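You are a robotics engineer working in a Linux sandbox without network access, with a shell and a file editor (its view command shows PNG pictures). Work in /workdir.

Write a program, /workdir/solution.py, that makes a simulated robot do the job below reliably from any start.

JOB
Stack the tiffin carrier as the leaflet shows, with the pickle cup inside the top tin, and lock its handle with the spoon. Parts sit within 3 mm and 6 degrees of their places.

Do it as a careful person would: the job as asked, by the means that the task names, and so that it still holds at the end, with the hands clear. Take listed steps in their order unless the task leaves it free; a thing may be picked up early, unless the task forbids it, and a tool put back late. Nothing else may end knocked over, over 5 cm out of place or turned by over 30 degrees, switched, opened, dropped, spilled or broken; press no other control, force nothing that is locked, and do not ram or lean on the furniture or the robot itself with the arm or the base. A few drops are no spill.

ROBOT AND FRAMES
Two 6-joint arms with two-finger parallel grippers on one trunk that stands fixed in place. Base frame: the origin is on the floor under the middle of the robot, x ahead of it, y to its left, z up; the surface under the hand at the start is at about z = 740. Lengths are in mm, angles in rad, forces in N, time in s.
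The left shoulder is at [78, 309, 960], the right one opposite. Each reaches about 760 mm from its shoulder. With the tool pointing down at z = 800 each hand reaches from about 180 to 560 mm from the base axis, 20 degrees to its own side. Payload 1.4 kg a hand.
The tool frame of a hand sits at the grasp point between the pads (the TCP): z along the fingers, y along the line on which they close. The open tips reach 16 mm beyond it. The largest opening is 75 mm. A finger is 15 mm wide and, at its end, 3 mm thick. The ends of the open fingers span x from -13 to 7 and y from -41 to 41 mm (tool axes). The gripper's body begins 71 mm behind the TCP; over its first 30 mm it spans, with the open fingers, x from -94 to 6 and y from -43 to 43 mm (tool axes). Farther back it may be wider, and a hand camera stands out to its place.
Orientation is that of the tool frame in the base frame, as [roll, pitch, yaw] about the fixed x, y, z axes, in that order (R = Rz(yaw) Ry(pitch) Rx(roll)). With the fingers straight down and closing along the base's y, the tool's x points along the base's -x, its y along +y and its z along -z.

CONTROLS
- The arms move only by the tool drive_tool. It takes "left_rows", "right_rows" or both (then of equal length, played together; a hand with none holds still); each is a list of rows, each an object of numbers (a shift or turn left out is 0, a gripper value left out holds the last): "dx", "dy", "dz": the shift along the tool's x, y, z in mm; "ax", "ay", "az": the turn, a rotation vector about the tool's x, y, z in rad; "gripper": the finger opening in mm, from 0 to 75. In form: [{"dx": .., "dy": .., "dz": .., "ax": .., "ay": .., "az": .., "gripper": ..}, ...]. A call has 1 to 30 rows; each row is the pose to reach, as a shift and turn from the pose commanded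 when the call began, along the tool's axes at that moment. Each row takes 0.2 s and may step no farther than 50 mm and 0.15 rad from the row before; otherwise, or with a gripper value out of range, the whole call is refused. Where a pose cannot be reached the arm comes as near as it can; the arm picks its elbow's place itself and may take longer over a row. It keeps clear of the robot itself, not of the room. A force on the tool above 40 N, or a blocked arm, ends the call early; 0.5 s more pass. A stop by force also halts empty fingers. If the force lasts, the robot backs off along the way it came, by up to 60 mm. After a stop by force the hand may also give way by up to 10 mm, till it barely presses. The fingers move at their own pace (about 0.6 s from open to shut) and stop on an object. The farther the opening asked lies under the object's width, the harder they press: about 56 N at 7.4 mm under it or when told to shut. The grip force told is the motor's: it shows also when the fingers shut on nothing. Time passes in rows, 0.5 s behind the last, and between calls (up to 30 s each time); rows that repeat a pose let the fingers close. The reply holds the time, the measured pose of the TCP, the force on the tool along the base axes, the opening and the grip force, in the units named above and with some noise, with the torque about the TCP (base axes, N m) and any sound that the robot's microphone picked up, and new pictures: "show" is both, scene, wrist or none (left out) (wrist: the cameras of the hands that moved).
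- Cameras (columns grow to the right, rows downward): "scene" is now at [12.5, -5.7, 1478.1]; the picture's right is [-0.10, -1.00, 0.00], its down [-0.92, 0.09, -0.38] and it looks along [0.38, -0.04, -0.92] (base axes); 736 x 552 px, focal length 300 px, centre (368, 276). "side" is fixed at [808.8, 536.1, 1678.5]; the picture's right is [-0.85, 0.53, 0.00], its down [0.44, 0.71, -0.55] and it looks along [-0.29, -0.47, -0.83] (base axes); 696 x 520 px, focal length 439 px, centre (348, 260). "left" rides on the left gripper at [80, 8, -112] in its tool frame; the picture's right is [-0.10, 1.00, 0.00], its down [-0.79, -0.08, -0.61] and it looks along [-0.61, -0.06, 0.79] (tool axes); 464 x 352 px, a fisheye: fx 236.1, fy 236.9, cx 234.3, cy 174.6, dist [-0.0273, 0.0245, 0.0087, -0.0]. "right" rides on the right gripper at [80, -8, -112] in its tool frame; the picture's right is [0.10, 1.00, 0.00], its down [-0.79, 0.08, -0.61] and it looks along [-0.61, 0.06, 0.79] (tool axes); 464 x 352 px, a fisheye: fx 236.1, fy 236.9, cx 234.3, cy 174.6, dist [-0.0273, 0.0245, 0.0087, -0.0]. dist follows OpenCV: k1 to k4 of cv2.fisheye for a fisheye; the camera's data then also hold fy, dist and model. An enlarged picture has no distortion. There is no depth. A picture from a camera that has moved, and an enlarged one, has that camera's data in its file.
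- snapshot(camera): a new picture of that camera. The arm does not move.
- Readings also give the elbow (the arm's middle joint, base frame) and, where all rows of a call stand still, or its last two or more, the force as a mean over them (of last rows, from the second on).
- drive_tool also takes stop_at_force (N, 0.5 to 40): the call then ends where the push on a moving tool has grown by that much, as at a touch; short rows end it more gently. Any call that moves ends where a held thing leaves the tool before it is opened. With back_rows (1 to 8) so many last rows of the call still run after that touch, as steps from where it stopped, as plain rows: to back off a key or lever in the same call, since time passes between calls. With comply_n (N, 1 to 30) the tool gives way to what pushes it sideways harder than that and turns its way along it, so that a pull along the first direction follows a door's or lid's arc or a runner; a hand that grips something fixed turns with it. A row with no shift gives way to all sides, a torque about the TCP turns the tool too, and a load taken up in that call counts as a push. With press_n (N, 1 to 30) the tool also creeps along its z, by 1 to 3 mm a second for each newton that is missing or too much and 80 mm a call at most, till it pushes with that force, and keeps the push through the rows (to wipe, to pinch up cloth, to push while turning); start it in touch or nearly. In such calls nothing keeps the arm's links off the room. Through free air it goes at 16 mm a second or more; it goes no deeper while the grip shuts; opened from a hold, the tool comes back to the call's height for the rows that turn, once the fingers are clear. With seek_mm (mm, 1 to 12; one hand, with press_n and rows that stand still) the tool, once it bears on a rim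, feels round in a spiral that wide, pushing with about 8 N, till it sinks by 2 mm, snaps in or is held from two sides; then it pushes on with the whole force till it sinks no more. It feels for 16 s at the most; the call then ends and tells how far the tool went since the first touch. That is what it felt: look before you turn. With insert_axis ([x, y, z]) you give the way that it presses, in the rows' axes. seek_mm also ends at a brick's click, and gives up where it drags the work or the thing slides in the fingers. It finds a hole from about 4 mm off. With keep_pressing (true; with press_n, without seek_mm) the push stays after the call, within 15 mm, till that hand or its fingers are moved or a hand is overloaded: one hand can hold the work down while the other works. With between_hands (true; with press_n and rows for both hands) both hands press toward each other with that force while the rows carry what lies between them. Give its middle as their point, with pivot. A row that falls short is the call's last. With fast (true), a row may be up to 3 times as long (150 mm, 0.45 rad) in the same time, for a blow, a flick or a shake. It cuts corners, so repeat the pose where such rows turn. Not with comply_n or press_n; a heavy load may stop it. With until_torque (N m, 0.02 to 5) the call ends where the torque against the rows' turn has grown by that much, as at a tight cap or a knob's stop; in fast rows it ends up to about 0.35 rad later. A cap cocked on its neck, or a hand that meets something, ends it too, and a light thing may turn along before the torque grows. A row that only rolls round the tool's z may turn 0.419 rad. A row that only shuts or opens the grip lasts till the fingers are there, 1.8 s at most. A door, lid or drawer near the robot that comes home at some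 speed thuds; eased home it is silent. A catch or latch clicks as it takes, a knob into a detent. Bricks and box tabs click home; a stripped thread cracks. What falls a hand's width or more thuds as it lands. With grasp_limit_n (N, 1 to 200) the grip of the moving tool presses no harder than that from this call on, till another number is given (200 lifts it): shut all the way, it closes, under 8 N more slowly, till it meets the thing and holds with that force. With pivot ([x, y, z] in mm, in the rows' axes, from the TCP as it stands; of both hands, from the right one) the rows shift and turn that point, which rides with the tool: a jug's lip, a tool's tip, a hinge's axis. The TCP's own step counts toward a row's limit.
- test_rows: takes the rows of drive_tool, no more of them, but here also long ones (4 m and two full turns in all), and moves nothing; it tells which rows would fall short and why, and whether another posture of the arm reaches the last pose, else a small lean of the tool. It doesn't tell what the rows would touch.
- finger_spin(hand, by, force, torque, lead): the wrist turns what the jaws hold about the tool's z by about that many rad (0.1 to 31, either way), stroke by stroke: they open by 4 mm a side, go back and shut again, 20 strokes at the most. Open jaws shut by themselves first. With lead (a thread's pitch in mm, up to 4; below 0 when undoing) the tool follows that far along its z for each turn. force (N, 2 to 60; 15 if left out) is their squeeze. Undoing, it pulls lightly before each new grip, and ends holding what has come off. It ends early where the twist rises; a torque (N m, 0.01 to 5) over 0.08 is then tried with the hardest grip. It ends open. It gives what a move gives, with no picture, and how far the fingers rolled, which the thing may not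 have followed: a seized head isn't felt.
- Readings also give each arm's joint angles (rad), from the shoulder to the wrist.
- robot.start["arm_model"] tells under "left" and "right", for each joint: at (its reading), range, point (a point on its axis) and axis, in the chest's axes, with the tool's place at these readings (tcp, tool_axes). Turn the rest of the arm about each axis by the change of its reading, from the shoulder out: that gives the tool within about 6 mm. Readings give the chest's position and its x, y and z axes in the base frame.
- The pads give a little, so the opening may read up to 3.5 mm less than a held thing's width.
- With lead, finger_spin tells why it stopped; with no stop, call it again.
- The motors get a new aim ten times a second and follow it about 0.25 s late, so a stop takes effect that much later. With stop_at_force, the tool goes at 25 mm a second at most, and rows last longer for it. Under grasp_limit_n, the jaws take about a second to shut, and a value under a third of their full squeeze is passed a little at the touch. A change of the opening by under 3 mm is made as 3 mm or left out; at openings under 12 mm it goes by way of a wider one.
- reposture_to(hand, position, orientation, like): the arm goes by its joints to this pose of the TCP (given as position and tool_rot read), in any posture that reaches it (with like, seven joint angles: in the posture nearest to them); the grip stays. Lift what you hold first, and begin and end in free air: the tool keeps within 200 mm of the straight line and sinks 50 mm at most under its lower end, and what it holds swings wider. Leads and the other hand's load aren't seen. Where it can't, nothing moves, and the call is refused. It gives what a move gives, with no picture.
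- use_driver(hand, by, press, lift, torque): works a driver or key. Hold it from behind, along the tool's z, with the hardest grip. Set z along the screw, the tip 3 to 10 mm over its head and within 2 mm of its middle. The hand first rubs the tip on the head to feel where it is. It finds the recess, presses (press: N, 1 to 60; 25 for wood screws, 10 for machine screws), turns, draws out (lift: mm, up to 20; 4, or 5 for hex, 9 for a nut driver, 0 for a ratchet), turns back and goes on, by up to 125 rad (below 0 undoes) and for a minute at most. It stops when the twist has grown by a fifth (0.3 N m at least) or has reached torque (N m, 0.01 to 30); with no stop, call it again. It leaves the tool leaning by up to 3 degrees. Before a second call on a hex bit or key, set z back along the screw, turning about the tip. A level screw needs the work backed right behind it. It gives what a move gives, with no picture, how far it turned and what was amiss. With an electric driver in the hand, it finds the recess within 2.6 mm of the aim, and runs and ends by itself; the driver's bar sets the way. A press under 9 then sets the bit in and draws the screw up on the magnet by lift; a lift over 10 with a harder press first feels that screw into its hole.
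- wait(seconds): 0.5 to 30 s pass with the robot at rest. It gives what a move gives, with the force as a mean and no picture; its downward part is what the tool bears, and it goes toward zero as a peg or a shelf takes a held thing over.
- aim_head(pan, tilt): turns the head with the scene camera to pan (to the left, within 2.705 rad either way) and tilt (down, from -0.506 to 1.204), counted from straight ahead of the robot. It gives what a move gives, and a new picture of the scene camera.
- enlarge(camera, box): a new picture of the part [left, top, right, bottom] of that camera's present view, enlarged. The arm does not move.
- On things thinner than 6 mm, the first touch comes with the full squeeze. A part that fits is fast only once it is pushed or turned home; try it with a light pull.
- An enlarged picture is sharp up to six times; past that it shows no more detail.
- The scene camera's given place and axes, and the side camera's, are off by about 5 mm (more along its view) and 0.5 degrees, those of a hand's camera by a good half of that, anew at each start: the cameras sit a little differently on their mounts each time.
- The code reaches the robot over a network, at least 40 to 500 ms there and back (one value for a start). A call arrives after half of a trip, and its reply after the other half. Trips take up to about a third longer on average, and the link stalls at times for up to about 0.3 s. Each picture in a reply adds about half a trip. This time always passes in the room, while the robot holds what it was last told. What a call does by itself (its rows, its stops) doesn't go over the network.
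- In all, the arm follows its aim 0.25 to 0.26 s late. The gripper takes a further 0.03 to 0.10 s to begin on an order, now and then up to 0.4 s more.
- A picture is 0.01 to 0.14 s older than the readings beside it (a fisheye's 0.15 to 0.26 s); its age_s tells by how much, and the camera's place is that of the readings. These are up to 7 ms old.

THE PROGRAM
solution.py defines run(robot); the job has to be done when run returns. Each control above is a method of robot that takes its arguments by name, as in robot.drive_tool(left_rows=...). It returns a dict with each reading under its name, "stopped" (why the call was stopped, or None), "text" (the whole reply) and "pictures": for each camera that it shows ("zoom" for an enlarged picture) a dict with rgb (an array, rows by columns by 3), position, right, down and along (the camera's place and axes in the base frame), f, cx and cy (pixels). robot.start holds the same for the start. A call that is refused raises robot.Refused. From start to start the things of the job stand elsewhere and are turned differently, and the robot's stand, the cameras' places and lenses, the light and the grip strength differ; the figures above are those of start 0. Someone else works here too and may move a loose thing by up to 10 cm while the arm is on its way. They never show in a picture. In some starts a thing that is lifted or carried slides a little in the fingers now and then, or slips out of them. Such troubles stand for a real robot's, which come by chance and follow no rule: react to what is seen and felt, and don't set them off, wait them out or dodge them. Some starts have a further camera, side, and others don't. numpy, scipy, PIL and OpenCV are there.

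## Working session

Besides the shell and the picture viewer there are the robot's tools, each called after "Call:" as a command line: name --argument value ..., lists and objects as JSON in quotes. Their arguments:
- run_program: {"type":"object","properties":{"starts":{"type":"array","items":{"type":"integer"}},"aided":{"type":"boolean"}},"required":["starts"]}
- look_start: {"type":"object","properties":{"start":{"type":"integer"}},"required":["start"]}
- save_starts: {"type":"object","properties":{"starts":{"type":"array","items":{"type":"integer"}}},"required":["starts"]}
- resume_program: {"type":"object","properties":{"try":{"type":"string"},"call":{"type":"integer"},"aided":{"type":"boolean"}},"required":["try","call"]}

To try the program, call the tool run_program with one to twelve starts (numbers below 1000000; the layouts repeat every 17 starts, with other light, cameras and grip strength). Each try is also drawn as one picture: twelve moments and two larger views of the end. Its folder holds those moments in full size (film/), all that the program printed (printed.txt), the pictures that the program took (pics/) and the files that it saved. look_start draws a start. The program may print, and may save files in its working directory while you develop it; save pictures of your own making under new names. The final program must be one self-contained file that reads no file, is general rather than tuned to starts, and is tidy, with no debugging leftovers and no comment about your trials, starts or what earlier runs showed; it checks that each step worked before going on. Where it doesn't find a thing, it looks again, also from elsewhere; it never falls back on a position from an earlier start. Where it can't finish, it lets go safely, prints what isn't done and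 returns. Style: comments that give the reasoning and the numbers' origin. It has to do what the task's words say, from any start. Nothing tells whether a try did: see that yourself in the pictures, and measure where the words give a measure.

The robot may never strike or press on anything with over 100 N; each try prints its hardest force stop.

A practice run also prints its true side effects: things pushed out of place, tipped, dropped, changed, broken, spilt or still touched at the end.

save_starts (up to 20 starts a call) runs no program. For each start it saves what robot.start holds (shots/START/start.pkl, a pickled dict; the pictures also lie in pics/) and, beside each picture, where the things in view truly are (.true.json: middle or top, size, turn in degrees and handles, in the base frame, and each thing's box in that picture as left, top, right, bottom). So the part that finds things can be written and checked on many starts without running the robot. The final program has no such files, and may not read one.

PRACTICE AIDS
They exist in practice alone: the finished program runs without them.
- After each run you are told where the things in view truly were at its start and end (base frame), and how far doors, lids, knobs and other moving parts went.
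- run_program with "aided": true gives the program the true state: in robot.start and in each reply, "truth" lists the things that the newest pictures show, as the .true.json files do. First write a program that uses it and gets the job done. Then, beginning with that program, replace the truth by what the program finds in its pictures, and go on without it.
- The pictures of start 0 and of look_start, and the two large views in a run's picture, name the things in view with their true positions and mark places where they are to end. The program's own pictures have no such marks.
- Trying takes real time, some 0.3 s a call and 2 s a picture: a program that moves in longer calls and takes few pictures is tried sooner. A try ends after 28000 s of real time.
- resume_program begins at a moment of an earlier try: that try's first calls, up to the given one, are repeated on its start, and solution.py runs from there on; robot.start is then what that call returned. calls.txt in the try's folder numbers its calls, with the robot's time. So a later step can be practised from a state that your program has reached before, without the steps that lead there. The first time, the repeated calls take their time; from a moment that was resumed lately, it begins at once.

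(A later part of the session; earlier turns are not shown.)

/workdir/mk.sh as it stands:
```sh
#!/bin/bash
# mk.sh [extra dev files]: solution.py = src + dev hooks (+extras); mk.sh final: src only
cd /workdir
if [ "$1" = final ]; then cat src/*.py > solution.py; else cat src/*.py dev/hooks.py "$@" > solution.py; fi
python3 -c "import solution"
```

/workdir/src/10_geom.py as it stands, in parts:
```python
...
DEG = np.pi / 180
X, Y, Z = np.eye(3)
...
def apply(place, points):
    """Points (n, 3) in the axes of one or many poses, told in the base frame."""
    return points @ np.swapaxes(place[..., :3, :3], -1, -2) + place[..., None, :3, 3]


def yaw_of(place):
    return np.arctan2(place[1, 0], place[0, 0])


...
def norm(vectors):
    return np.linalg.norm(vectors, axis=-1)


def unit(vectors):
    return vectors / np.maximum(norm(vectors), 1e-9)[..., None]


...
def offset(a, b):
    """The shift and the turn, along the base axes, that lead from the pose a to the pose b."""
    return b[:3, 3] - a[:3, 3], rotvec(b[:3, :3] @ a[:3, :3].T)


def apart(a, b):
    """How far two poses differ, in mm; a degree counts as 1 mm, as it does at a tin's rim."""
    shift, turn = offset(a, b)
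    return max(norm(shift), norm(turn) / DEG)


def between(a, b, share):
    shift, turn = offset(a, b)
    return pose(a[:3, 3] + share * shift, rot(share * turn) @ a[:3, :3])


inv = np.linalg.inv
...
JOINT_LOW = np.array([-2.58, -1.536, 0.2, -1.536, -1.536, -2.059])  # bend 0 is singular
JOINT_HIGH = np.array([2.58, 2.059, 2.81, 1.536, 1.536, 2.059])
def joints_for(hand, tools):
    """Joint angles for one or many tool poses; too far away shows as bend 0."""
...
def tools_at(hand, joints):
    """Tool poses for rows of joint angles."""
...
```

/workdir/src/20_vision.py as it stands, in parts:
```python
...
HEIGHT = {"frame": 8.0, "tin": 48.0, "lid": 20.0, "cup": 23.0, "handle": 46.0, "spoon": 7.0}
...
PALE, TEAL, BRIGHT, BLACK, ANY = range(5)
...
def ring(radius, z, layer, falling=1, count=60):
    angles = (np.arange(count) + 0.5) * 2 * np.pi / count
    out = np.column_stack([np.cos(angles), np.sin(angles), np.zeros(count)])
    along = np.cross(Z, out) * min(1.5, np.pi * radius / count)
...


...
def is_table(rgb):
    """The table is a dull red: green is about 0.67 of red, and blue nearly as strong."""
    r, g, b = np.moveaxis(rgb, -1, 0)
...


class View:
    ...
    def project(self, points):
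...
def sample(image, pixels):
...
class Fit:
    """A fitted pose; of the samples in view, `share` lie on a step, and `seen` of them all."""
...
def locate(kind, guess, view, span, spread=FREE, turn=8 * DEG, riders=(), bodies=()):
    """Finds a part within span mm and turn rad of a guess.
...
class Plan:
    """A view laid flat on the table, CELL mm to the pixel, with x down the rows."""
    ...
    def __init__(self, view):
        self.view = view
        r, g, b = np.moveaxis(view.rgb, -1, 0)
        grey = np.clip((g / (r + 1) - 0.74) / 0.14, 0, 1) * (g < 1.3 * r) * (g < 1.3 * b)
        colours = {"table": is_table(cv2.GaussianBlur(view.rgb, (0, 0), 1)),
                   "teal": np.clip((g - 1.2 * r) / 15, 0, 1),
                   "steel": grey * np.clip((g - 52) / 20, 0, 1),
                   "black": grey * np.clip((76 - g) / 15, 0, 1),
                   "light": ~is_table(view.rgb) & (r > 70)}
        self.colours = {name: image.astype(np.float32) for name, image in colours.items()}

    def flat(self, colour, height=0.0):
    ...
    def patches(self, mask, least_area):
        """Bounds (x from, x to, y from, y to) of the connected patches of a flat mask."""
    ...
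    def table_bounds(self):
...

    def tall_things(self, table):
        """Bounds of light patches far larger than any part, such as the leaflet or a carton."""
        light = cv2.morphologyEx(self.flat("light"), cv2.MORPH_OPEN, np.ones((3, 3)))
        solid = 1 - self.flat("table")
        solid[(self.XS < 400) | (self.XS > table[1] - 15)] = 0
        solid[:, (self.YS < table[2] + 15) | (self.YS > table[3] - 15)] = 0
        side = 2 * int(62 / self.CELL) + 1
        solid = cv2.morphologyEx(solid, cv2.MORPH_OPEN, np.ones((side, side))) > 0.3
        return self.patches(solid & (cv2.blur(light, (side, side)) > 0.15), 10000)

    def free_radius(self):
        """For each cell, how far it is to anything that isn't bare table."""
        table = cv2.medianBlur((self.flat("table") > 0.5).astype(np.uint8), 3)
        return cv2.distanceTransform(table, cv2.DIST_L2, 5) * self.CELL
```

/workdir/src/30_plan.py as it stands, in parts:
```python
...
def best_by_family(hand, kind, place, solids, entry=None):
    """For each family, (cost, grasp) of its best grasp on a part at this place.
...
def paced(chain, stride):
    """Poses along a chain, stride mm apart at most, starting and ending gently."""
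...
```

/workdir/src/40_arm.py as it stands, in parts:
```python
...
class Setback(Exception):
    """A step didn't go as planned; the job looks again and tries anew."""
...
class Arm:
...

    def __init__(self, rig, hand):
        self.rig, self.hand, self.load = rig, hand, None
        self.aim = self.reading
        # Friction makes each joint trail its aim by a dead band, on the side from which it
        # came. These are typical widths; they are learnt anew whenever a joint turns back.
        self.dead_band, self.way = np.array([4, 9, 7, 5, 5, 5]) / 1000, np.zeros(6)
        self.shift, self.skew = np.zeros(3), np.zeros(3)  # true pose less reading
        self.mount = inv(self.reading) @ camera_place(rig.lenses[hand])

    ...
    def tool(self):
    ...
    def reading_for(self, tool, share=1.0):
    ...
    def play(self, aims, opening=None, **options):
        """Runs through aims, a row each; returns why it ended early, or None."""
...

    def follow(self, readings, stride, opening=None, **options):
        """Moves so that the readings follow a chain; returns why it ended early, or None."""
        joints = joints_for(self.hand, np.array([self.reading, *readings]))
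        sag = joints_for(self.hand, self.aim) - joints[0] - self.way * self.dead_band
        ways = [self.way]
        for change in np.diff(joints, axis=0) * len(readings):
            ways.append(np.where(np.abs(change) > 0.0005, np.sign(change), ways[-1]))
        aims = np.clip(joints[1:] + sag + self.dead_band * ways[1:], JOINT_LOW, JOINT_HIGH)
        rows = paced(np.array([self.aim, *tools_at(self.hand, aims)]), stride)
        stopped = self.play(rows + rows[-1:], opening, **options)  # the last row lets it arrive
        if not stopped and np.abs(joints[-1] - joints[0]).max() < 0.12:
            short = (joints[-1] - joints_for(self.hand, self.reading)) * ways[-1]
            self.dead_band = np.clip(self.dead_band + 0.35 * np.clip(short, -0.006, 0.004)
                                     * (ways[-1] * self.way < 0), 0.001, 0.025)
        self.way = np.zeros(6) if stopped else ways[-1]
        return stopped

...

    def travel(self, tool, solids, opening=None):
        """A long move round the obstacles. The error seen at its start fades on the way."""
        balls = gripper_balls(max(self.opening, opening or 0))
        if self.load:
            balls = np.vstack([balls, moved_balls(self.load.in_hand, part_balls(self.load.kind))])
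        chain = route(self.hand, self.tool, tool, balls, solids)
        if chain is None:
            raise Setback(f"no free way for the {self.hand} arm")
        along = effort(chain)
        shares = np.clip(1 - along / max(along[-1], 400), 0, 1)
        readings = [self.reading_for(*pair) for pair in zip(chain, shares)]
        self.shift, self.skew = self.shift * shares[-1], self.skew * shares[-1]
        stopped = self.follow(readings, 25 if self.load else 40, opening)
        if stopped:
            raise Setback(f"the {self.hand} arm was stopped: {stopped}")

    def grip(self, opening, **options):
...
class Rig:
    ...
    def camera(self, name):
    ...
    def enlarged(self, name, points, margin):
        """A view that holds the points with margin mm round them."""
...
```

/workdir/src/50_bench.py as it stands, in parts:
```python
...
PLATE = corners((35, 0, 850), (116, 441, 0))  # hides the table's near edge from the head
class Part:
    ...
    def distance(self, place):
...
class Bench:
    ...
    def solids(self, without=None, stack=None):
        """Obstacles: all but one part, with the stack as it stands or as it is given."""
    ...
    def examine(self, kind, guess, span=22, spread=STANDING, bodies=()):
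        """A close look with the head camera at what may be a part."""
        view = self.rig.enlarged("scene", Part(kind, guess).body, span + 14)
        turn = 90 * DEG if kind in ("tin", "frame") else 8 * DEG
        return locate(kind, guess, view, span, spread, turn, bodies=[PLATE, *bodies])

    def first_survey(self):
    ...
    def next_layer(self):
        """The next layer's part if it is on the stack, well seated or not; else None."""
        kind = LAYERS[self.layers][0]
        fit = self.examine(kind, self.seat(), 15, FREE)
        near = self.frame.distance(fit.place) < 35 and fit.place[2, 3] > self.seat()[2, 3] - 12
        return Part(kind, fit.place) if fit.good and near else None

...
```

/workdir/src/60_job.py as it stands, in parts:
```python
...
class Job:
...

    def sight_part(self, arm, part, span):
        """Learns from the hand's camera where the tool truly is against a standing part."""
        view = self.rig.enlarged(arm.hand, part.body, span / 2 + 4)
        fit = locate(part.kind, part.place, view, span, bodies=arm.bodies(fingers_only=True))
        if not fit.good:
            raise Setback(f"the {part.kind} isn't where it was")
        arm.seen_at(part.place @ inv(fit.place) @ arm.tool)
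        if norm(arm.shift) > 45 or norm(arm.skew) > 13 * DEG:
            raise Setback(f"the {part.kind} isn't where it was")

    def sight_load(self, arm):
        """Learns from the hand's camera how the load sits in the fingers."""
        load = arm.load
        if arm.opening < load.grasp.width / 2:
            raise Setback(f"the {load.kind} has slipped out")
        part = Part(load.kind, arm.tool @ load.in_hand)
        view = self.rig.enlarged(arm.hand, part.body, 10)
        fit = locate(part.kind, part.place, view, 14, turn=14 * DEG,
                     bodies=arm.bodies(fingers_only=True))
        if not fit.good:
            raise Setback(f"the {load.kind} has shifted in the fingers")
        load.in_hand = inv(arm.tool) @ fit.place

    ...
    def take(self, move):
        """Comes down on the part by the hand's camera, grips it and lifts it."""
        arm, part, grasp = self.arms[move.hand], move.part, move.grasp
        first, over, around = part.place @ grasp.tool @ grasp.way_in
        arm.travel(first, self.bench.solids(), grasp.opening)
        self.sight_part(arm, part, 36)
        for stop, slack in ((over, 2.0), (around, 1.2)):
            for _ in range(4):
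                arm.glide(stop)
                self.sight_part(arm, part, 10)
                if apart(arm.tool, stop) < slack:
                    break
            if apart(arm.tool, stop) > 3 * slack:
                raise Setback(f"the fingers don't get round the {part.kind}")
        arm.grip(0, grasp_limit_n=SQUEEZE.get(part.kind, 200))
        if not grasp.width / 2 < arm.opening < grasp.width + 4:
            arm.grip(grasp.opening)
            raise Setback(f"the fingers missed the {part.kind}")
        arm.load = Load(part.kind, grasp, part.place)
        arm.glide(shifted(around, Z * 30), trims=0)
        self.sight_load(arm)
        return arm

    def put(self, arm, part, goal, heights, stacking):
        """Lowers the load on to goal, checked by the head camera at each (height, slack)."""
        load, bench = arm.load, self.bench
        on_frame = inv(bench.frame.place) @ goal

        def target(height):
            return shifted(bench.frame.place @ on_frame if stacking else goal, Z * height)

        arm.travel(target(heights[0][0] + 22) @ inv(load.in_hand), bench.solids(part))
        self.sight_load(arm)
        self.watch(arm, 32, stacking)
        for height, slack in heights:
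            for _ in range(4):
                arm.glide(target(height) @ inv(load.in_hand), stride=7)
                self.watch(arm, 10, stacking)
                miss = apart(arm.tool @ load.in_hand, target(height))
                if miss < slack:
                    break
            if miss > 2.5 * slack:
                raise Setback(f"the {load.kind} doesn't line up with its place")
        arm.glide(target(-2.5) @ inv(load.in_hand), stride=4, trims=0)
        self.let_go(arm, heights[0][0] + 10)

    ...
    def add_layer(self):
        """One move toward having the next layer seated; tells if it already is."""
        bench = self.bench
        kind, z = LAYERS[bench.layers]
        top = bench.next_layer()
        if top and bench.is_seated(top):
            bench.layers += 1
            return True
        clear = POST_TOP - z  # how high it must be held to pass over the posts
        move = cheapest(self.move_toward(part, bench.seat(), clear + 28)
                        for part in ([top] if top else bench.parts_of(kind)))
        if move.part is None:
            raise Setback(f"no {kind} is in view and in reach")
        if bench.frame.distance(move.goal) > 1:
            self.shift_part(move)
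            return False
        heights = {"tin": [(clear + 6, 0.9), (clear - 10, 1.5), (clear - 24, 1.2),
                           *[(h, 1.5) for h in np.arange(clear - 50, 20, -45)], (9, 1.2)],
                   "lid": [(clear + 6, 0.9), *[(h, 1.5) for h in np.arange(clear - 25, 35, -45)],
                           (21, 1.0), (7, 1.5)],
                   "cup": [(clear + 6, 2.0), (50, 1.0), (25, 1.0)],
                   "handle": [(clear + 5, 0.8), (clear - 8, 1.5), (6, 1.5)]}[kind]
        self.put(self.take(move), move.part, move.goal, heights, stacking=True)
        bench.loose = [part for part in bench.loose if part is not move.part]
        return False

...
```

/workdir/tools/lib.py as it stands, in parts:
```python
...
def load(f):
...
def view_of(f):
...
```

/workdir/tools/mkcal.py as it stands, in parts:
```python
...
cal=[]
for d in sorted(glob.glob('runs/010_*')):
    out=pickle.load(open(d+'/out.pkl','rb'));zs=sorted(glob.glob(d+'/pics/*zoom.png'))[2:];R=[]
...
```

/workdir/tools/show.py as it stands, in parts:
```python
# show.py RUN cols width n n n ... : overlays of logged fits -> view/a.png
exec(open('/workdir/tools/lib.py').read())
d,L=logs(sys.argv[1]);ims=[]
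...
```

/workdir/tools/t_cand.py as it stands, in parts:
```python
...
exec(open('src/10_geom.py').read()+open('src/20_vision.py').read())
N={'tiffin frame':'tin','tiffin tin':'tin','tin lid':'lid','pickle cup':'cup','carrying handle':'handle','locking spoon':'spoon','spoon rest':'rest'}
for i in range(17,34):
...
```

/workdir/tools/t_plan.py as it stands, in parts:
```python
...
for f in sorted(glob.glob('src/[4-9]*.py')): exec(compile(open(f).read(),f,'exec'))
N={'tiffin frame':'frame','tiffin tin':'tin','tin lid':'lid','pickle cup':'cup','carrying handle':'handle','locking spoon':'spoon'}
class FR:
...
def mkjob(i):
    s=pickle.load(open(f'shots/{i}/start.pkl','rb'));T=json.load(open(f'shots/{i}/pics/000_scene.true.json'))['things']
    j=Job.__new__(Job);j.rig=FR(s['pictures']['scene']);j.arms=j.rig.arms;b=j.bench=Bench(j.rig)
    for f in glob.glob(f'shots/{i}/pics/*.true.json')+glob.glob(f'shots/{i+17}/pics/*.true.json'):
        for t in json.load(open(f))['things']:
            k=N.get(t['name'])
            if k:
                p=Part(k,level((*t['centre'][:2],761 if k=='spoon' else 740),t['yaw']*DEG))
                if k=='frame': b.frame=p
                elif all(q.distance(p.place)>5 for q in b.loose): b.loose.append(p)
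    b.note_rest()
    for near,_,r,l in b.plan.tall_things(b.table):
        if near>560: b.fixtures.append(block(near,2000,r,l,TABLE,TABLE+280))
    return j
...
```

View /workdir/view/a.png

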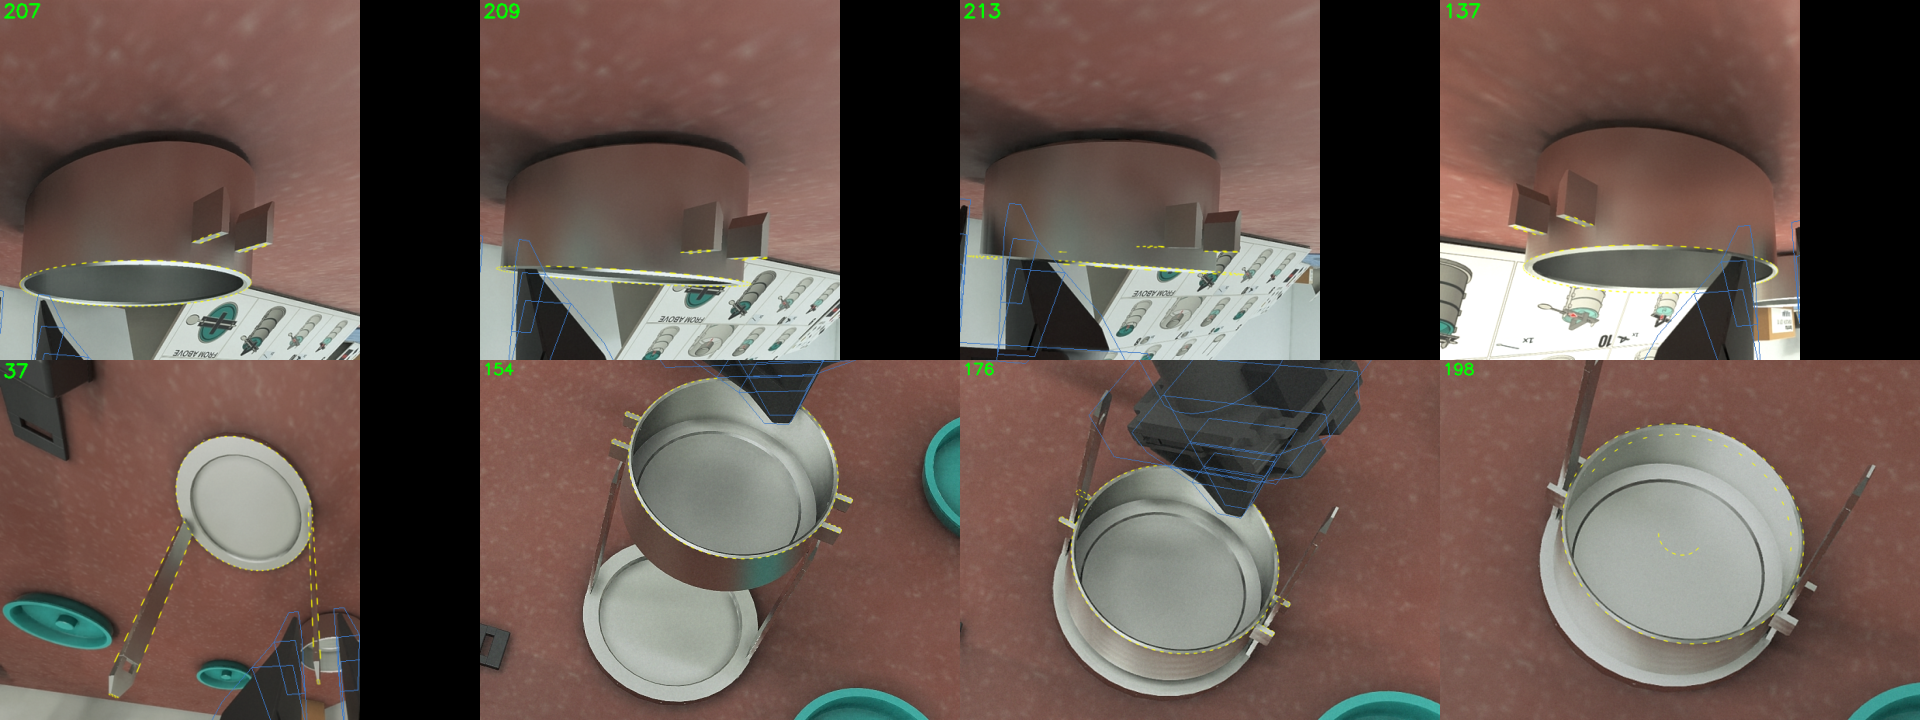

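```bash
cd /workdir && python3 - <<'EOF'
p='/workdir/src/40_arm.py';s=open(p).read()
s=s.replace('''    def __init__(self, rig, hand):
''','''    # Friction makes each joint trail its aim by about this dead band, and move in small
    # jumps. Aims that swing through the band and die away centre the joints, to about 0.5 mm
    # at the tool. The elbow swings against the shoulder, so the tool itself barely stirs.
    DEAD_BAND = np.array([3.5, 9, 7, 4, 4, 4]) / 1000
    SWINGS = np.outer([2.6, -2.2, 1.85, -1.55, 1.3, -1.1, 0.9, -0.75, 0],
                      DEAD_BAND * [1, 1, -1, 1, 1, 1])

    def __init__(self, rig, hand):
''')
a=s.index('        # Friction makes each joint trail its aim by a dead band');b=s.index('        self.shift, self.skew = np.zeros(3)')
s=s[:a]+'        self.sag = np.zeros(6)  # aim less reading, by joint, with the friction centred\n'+s[b:]
a=s.index('    def follow');b=s.index('    def travel')
s=s[:a]+'''    def aims_at(self, joints):
        return tools_at(self.hand, np.clip(joints + self.sag, JOINT_LOW, JOINT_HIGH))

    def follow(self, readings, stride, opening=None, **options):
        """Moves so that the readings follow a chain; returns why it ended early, or None."""
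        joints = joints_for(self.hand, np.array([self.reading, *readings]))
        # Each joint is led by its dead band, or the tool would swerve as they set off in turn.
        rates = np.diff(joints, axis=0) * len(readings)
        aims = self.aims_at(joints[1:] + 0.9 * self.DEAD_BAND * np.clip(rates / 0.004, -1, 1))
        rows = paced(np.array([self.aim, *aims]), stride)
        return self.play(rows + rows[-1:], opening, **options)  # the last row lets it arrive

    def insist(self, stopped):
        if stopped:
            raise Setback(f"the {self.hand} arm was stopped: {stopped}")

    def glide(self, tool, stride=10, slack=np.inf, loose=Z):
        """A straight move of the true tool, then settling till it reads within slack."""
        goal = self.reading_for(tool)
        if apart(self.reading, goal) > 3 or slack == np.inf:
            self.insist(self.follow([between(self.reading, goal, share)
                                     for share in np.linspace(0.08, 1, 12)], stride))
        joints = joints_for(self.hand, goal)
        for _ in range(3):
            if apart(self.reading, goal, loose) < slack:
                break
            self.insist(self.play(self.aims_at(joints + self.SWINGS)))
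            self.sag += 0.5 * np.clip(joints - joints_for(self.hand, self.reading), -0.02, 0.02)

'''+s[b:]
s=s.replace('''        stopped = self.follow(readings, 25 if self.load else 40, opening)
        if stopped:
            raise Setback(f"the {self.hand} arm was stopped: {stopped}")
''','''        self.sag *= 0.5  # much of it belongs to the posture that is left behind
        self.insist(self.follow(readings, 25 if self.load else 40, opening))
''')
open(p,'w').write(s)
p='/workdir/src/10_geom.py';s=open(p).read()
a=s.index('def apart');b=s.index('def between')
s=s[:a]+'''def apart(a, b, loose=np.zeros(3)):
    """How far two poses differ, in mm, counting only half along the loose direction.

    A degree counts as 1 mm, as it does at a tin's rim.
    """
    shift, turn = offset(a, b)
    return max(norm(shift - 0.5 * loose * (shift @ loose)), norm(turn) / DEG)


'''+s[b:]
open(p,'w').write(s)
p='/workdir/src/60_job.py';s=open(p).read()
s=s.replace(", trims=0","")
s=s.replace('''                arm.glide(stop)
                self.sight_part(arm, part, 10)
                if apart(arm.tool, stop) < slack:''','''                arm.glide(stop, slack=slack, loose=0 * Z)
                self.sight_part(arm, part, 10)
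                if apart(arm.tool, stop) < 1.3 * slack:''')
s=s.replace("arm.glide(target(height) @ inv(load.in_hand), stride=7)","arm.glide(target(height) @ inv(load.in_hand), 7, slack)")
s=s.replace('''target(height))
                if miss < slack:''','''target(height), Z)
                if miss < 1.3 * slack:''').replace("if miss > 2.5 * slack","if miss > 3 * slack")
s=s.replace('''    def sight_part(self, arm, part, span):
        """Learns from the hand's camera where the tool truly is against a standing part."""
''','''    def edge_on(self, arm, part):
        """Whether a strong lean has brought the hand's camera down to the plane of the rim."""
        sight = self.rig.camera(arm.hand)[:3, 3] - apply(part.place, Z[None] * HEIGHT["tin"])[0]
        return part.kind == "tin" and unit(sight) @ part.place[:3, 2] < np.sin(8 * DEG)

    def sight_part(self, arm, part, span):
        """Learns from the hand's camera where the tool truly is against a standing part."""
        if self.edge_on(arm, part):
            return
''')
s=s.replace('''        view = self.rig.enlarged(arm.hand, part.body, 10)
''','''        if self.edge_on(arm, part):
            return
        view = self.rig.enlarged(arm.hand, part.body, 10)
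''')
a=s.index('        heights = {"tin"');b=s.index('        self.put(self.take(move)')
s=s[:a]+'''        heights = {"tin": [(clear + 6, 0.9), (clear - 16, 1.5),
                           *[(h, 2.0) for h in np.arange(clear - 50, 20, -45)], (9, 1.5)],
                   "lid": [(clear + 6, 0.9), *[(h, 2.0) for h in np.arange(clear - 25, 35, -45)],
                           (21, 1.2), (7, 1.8)],
                   "cup": [(clear + 6, 3.0), (50, 1.2), (25, 1.0)],
                   "handle": [(clear + 5, 0.8), (clear - 8, 1.8), (6, 1.8)]}[kind]
'''+s[b:]
open(p,'w').write(s)
p='/workdir/src/50_bench.py';s=open(p).read()
s=s.replace('''        return locate(kind, guess, view, span, spread, turn, bodies=[PLATE, *bodies])
''','''        fit = locate(kind, guess, view, span, spread, turn, bodies=[PLATE, *bodies])
        if kind in ("tin", "lid"):  # their rims are alike, so the colour inside has to agree
            inside = view.project(apply(fit.place, ring(35, HEIGHT[kind], 0)[:, :3]))
            if (np.median(sample(view.layers, inside)[:, TEAL]) > 8) != (kind == "lid"):
                return Fit(guess)
        return fit
''')
s=s.replace("near = self.frame.distance(fit.place) < 35","near = self.frame.distance(fit.place) < (32 if kind == \"cup\" else 14)")
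open(p,'w').write(s)
EOF
cat > /tmp/a.py <<'EOF'
__name__='x';exec(open('/workdir/tools/t_plan.py').read())
for i in range(17):
    j=mkjob(i);b=j.bench
    for p in b.loose+[b.frame]:
        r={h:best_by_family(h,p.kind,p.place,b.solids(p)) for h in j.arms}
        c=min([c for h in r for c,g in r[h].values()]+[99])
        if c>3.5:
            r0={h:best_by_family(h,p.kind,p.place,[]) for h in j.arms}
            print(i,p.kind,p.place[:2,3],round(yaw_of(p.place)/DEG),'cost %.1f'%c,[len(r[h]) for h in r],'free',[len(r0[h]) for h in r0],[(s.place[:3,3]-s.half)[:2].tolist()+[(s.place[:3,3]+s.half)[1].item()] for s in b.fixtures[7:]])
EOF
python3 /tmp/a.py; ./mk.sh
```

```text
0 tin [ 725. -180.] -38 cost 99.0 [0, 0] free [0, 4] [[648.0, -625.0, -181.0], [717.0, 95.0, 569.0]]
1 lid [ 561. -388.] -158 cost 99.0 [0, 0] free [0, 5] [[600.0, -613.0, -319.0], [639.0, 62.0, 524.0]]
5 tin [684. -93.] 90 cost 99.0 [0, 0] free [0, 3] [[627.0, -166.0, -55.0], [639.0, -496.0, -58.0], [672.0, 137.0, 362.0]]
7 frame [567. 101.] -84 cost 99.0 [0, 0] free [3, 0] [[582.0, 77.0, 257.0], [597.0, -616.0, -151.0]]
```

```bash
cd /workdir && cat > /tmp/a.py <<'EOF'
exec(open('/workdir/tools/lib.py').read())
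ims=[]
for d in sorted(glob.glob('runs/010_*'))[:9]:
    f=sorted(glob.glob(d+'/pics/*scene.png'))[-1];v=view_of(f);pl=Plan(v);tb=pl.table_bounds()
    pl.colours['rgb']=v.rgb;im=np.clip(pl.flat('rgb')[...,::-1],0,255).astype(np.uint8).copy()
    g=lambda x,y:(int((y+850)/3),int((x-90)/3))
    cv2.rectangle(im,g(tb[0],tb[2]),g(tb[1],tb[3]),(0,255,0))
    for t in pl.tall_things(tb): cv2.rectangle(im,g(t[0],t[2]),g(t[1],t[3]),(0,255,255))
    im=im[::-1,::-1].copy();cv2.putText(im,d[14:],(4,22),0,.8,(0,255,0),2);ims.append(im)
cv2.imwrite('view/a.png',np.vstack([np.hstack(ims[i:i+3]) for i in(0,3,6)]))
for i in range(17):
    o={}
    for f in glob.glob(f'shots/{i}/pics/*.true.json')+glob.glob(f'shots/{i+17}/pics/*.true.json'):
        for t in json.load(open(f))['things']:
            if t['name'] not in('tiffin frame','tiffin tin','tin lid','pickle cup','carrying handle','locking spoon','spoon rest'): o[t['name']]=(t['centre'],t['size'],t['yaw'])
    if o: print(i,o)
EOF
python3 /tmp/a.py
```

```text
9 {'leaflet': ([686.0, 453.0, 873.0], [420.0, 193.0, 265.0], -93.0)}
11 {'leaflet': ([761.0, 410.0, 873.0], [420.0, 193.0, 265.0], -95.0)}
12 {'leaflet': ([706.0, 419.0, 873.0], [420.0, 193.0, 265.0], -81.0)}
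13 {'leaflet': ([674.0, 296.0, 873.0], [420.0, 193.0, 265.0], -97.0)}
```

View /workdir/view/a.png

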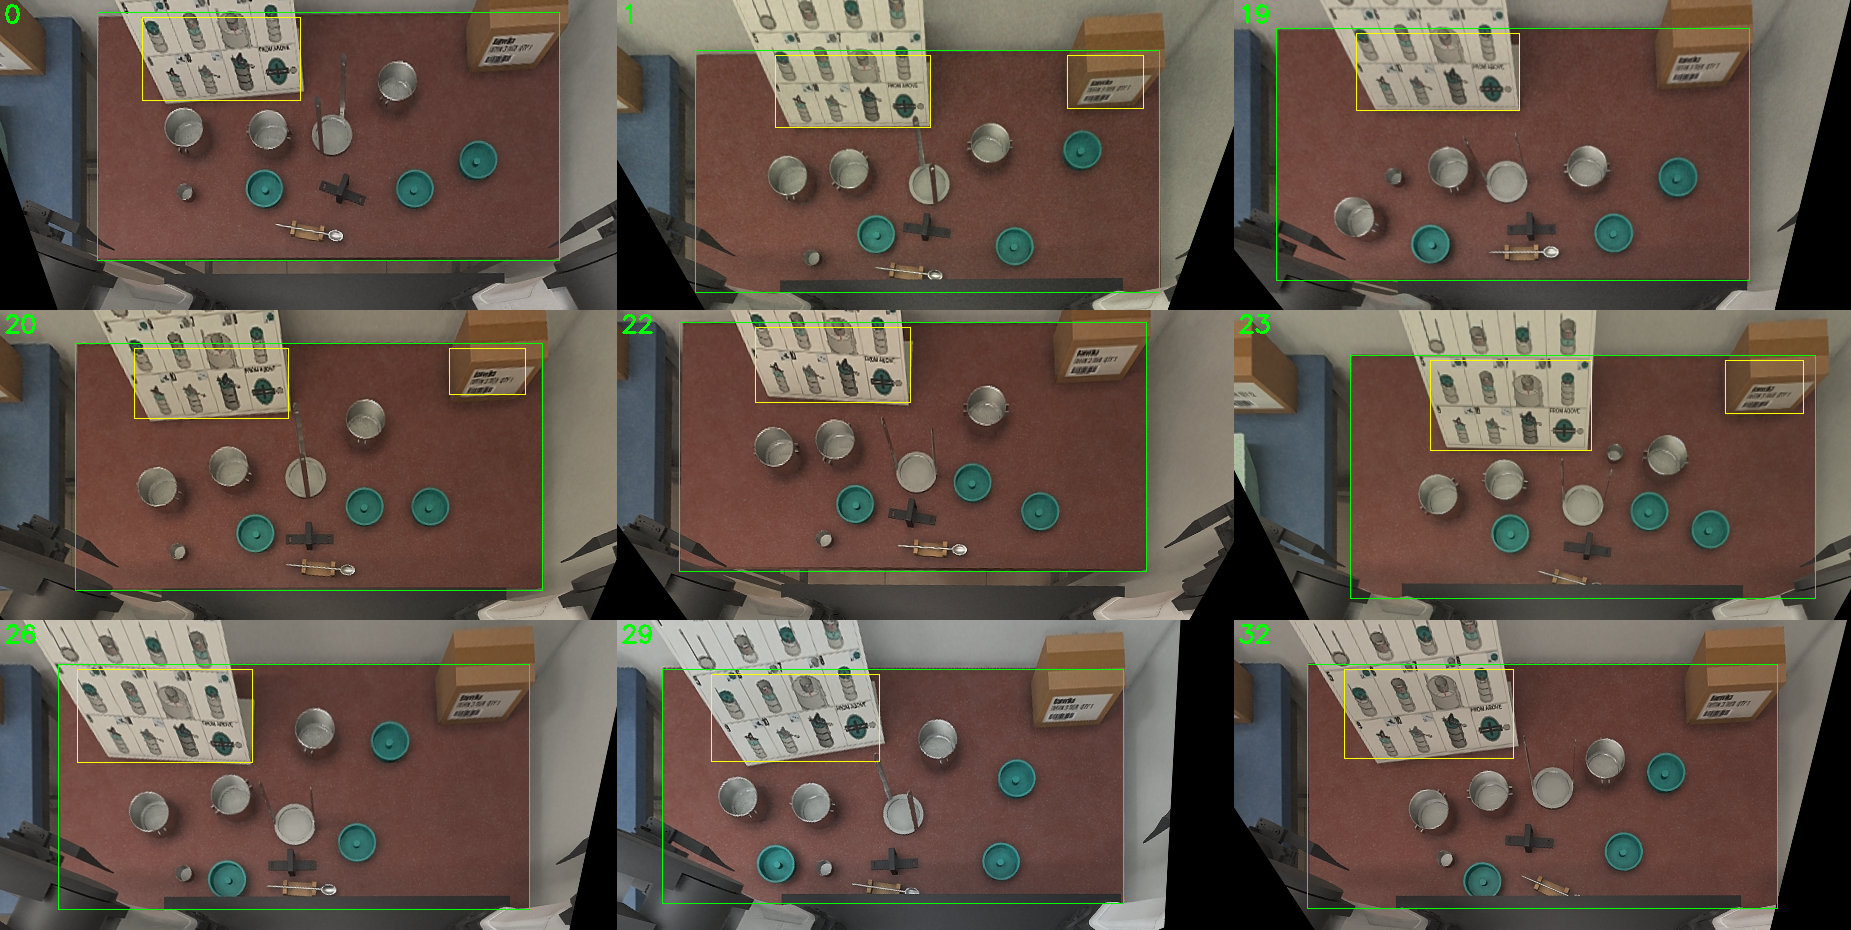

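```bash
cd /workdir && python3 - <<'EOF'
p='/workdir/src/20_vision.py';s=open(p).read()
a=s.index('    def tall_things');b=s.index('    def free_radius')
s=s[:a]+'''    def tall_things(self, table):
        """Bounds of things on the table that are larger than any part, such as the leaflet."""
        side = 2 * int(64 / self.CELL) + 1
        solid = cv2.medianBlur((self.flat("table") < 0.5).astype(np.uint8), 5)
        solid = cv2.morphologyEx(solid, cv2.MORPH_OPEN, np.ones((side, side)))
        solid[(self.XS < 480) | (self.XS > table[1] - 25)] = 0  # nearer are the parked arms
        solid[:, (self.YS < table[2] + 25) | (self.YS > table[3] - 25)] = 0
        return self.patches(solid, 8000)

'''+s[b:]
s=s.replace('''np.clip((76 - g) / 15, 0, 1),
                   "light": ~is_table(view.rgb) & (r > 70)}''','''np.clip((76 - g) / 15, 0, 1)}''')
open(p,'w').write(s)
exec(open('/workdir/tools/lib.py').read())
for d in sorted(glob.glob('runs/010_*')):
    pl=Plan(view_of(sorted(glob.glob(d+'/pics/*scene.png'))[-1]));print(np.array(pl.tall_things(pl.table_bounds())).astype(int).tolist())
EOF
sed -i 's/if near>560:/if near>560 and l-r>380 and l>200:/' tools/t_plan.py; (python3 tools/t_plan.py 0 1 & python3 tools/t_plan.py 5 6 7; wait); ./mk.sh
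```

```text
[[717, 954, 98, 623], [810, 954, -652, -409]]
[[639, 840, 59, 575], [696, 840, -601, -352]]
[[687, 906, 143, 686], [756, 906, -520, -274]]
[[693, 891, 137, 656], [747, 891, -601, -352]]
[[741, 954, 122, 632], [807, 954, -562, -319]]
[[597, 855, -79, 449], [705, 855, -718, -475]]
[[591, 858, 242, 797], [714, 858, -562, -322]]
[[597, 843, 215, 785], [708, 843, -493, -259]]
[[603, 858, 161, 737], [711, 858, -604, -364]]
[[624, 843, 248, 806], [708, 843, -499, -259]]
5 [420. -50.] lid>(450,-394):R0/3 frame:L30/1 tin:L40/9 lid:R20/7 tin>(522,-346):R50/10 tin:R40/4 lid:R20/7 tin:L30/7 cup:L30/20 lid:L30/6 handle:R30/5 8s
6 [350.   0.] no way to move the frame into reach 0s
0 [430.   0.] handle>(354,-418):R10/0 frame:R40/3 tin:L40/8 lid:R20/7 tin:L50/7 lid:R20/7 tin>(330,302):R50/12 tin:L30/3 cup:L20/15 lid:L20/5 handle:R30/4 10s
7 [420.  10.] handle>(378,-394):R30/2 frame:L30/1 tin:L50/7 lid:R20/7 tin:L50/7 lid:R20/7 tin:R30/3 cup:L20/18 lid:L20/5 handle:R30/4 4s
1 [350.   0.] handle>(378,-418):R20/1 frame:L30/1 tin:L40/3 lid:L20/7 tin:L40/3 lid:R20/6 tin:R30/4 cup:L10/15 lid:R20/5 handle:R20/3 5s
```

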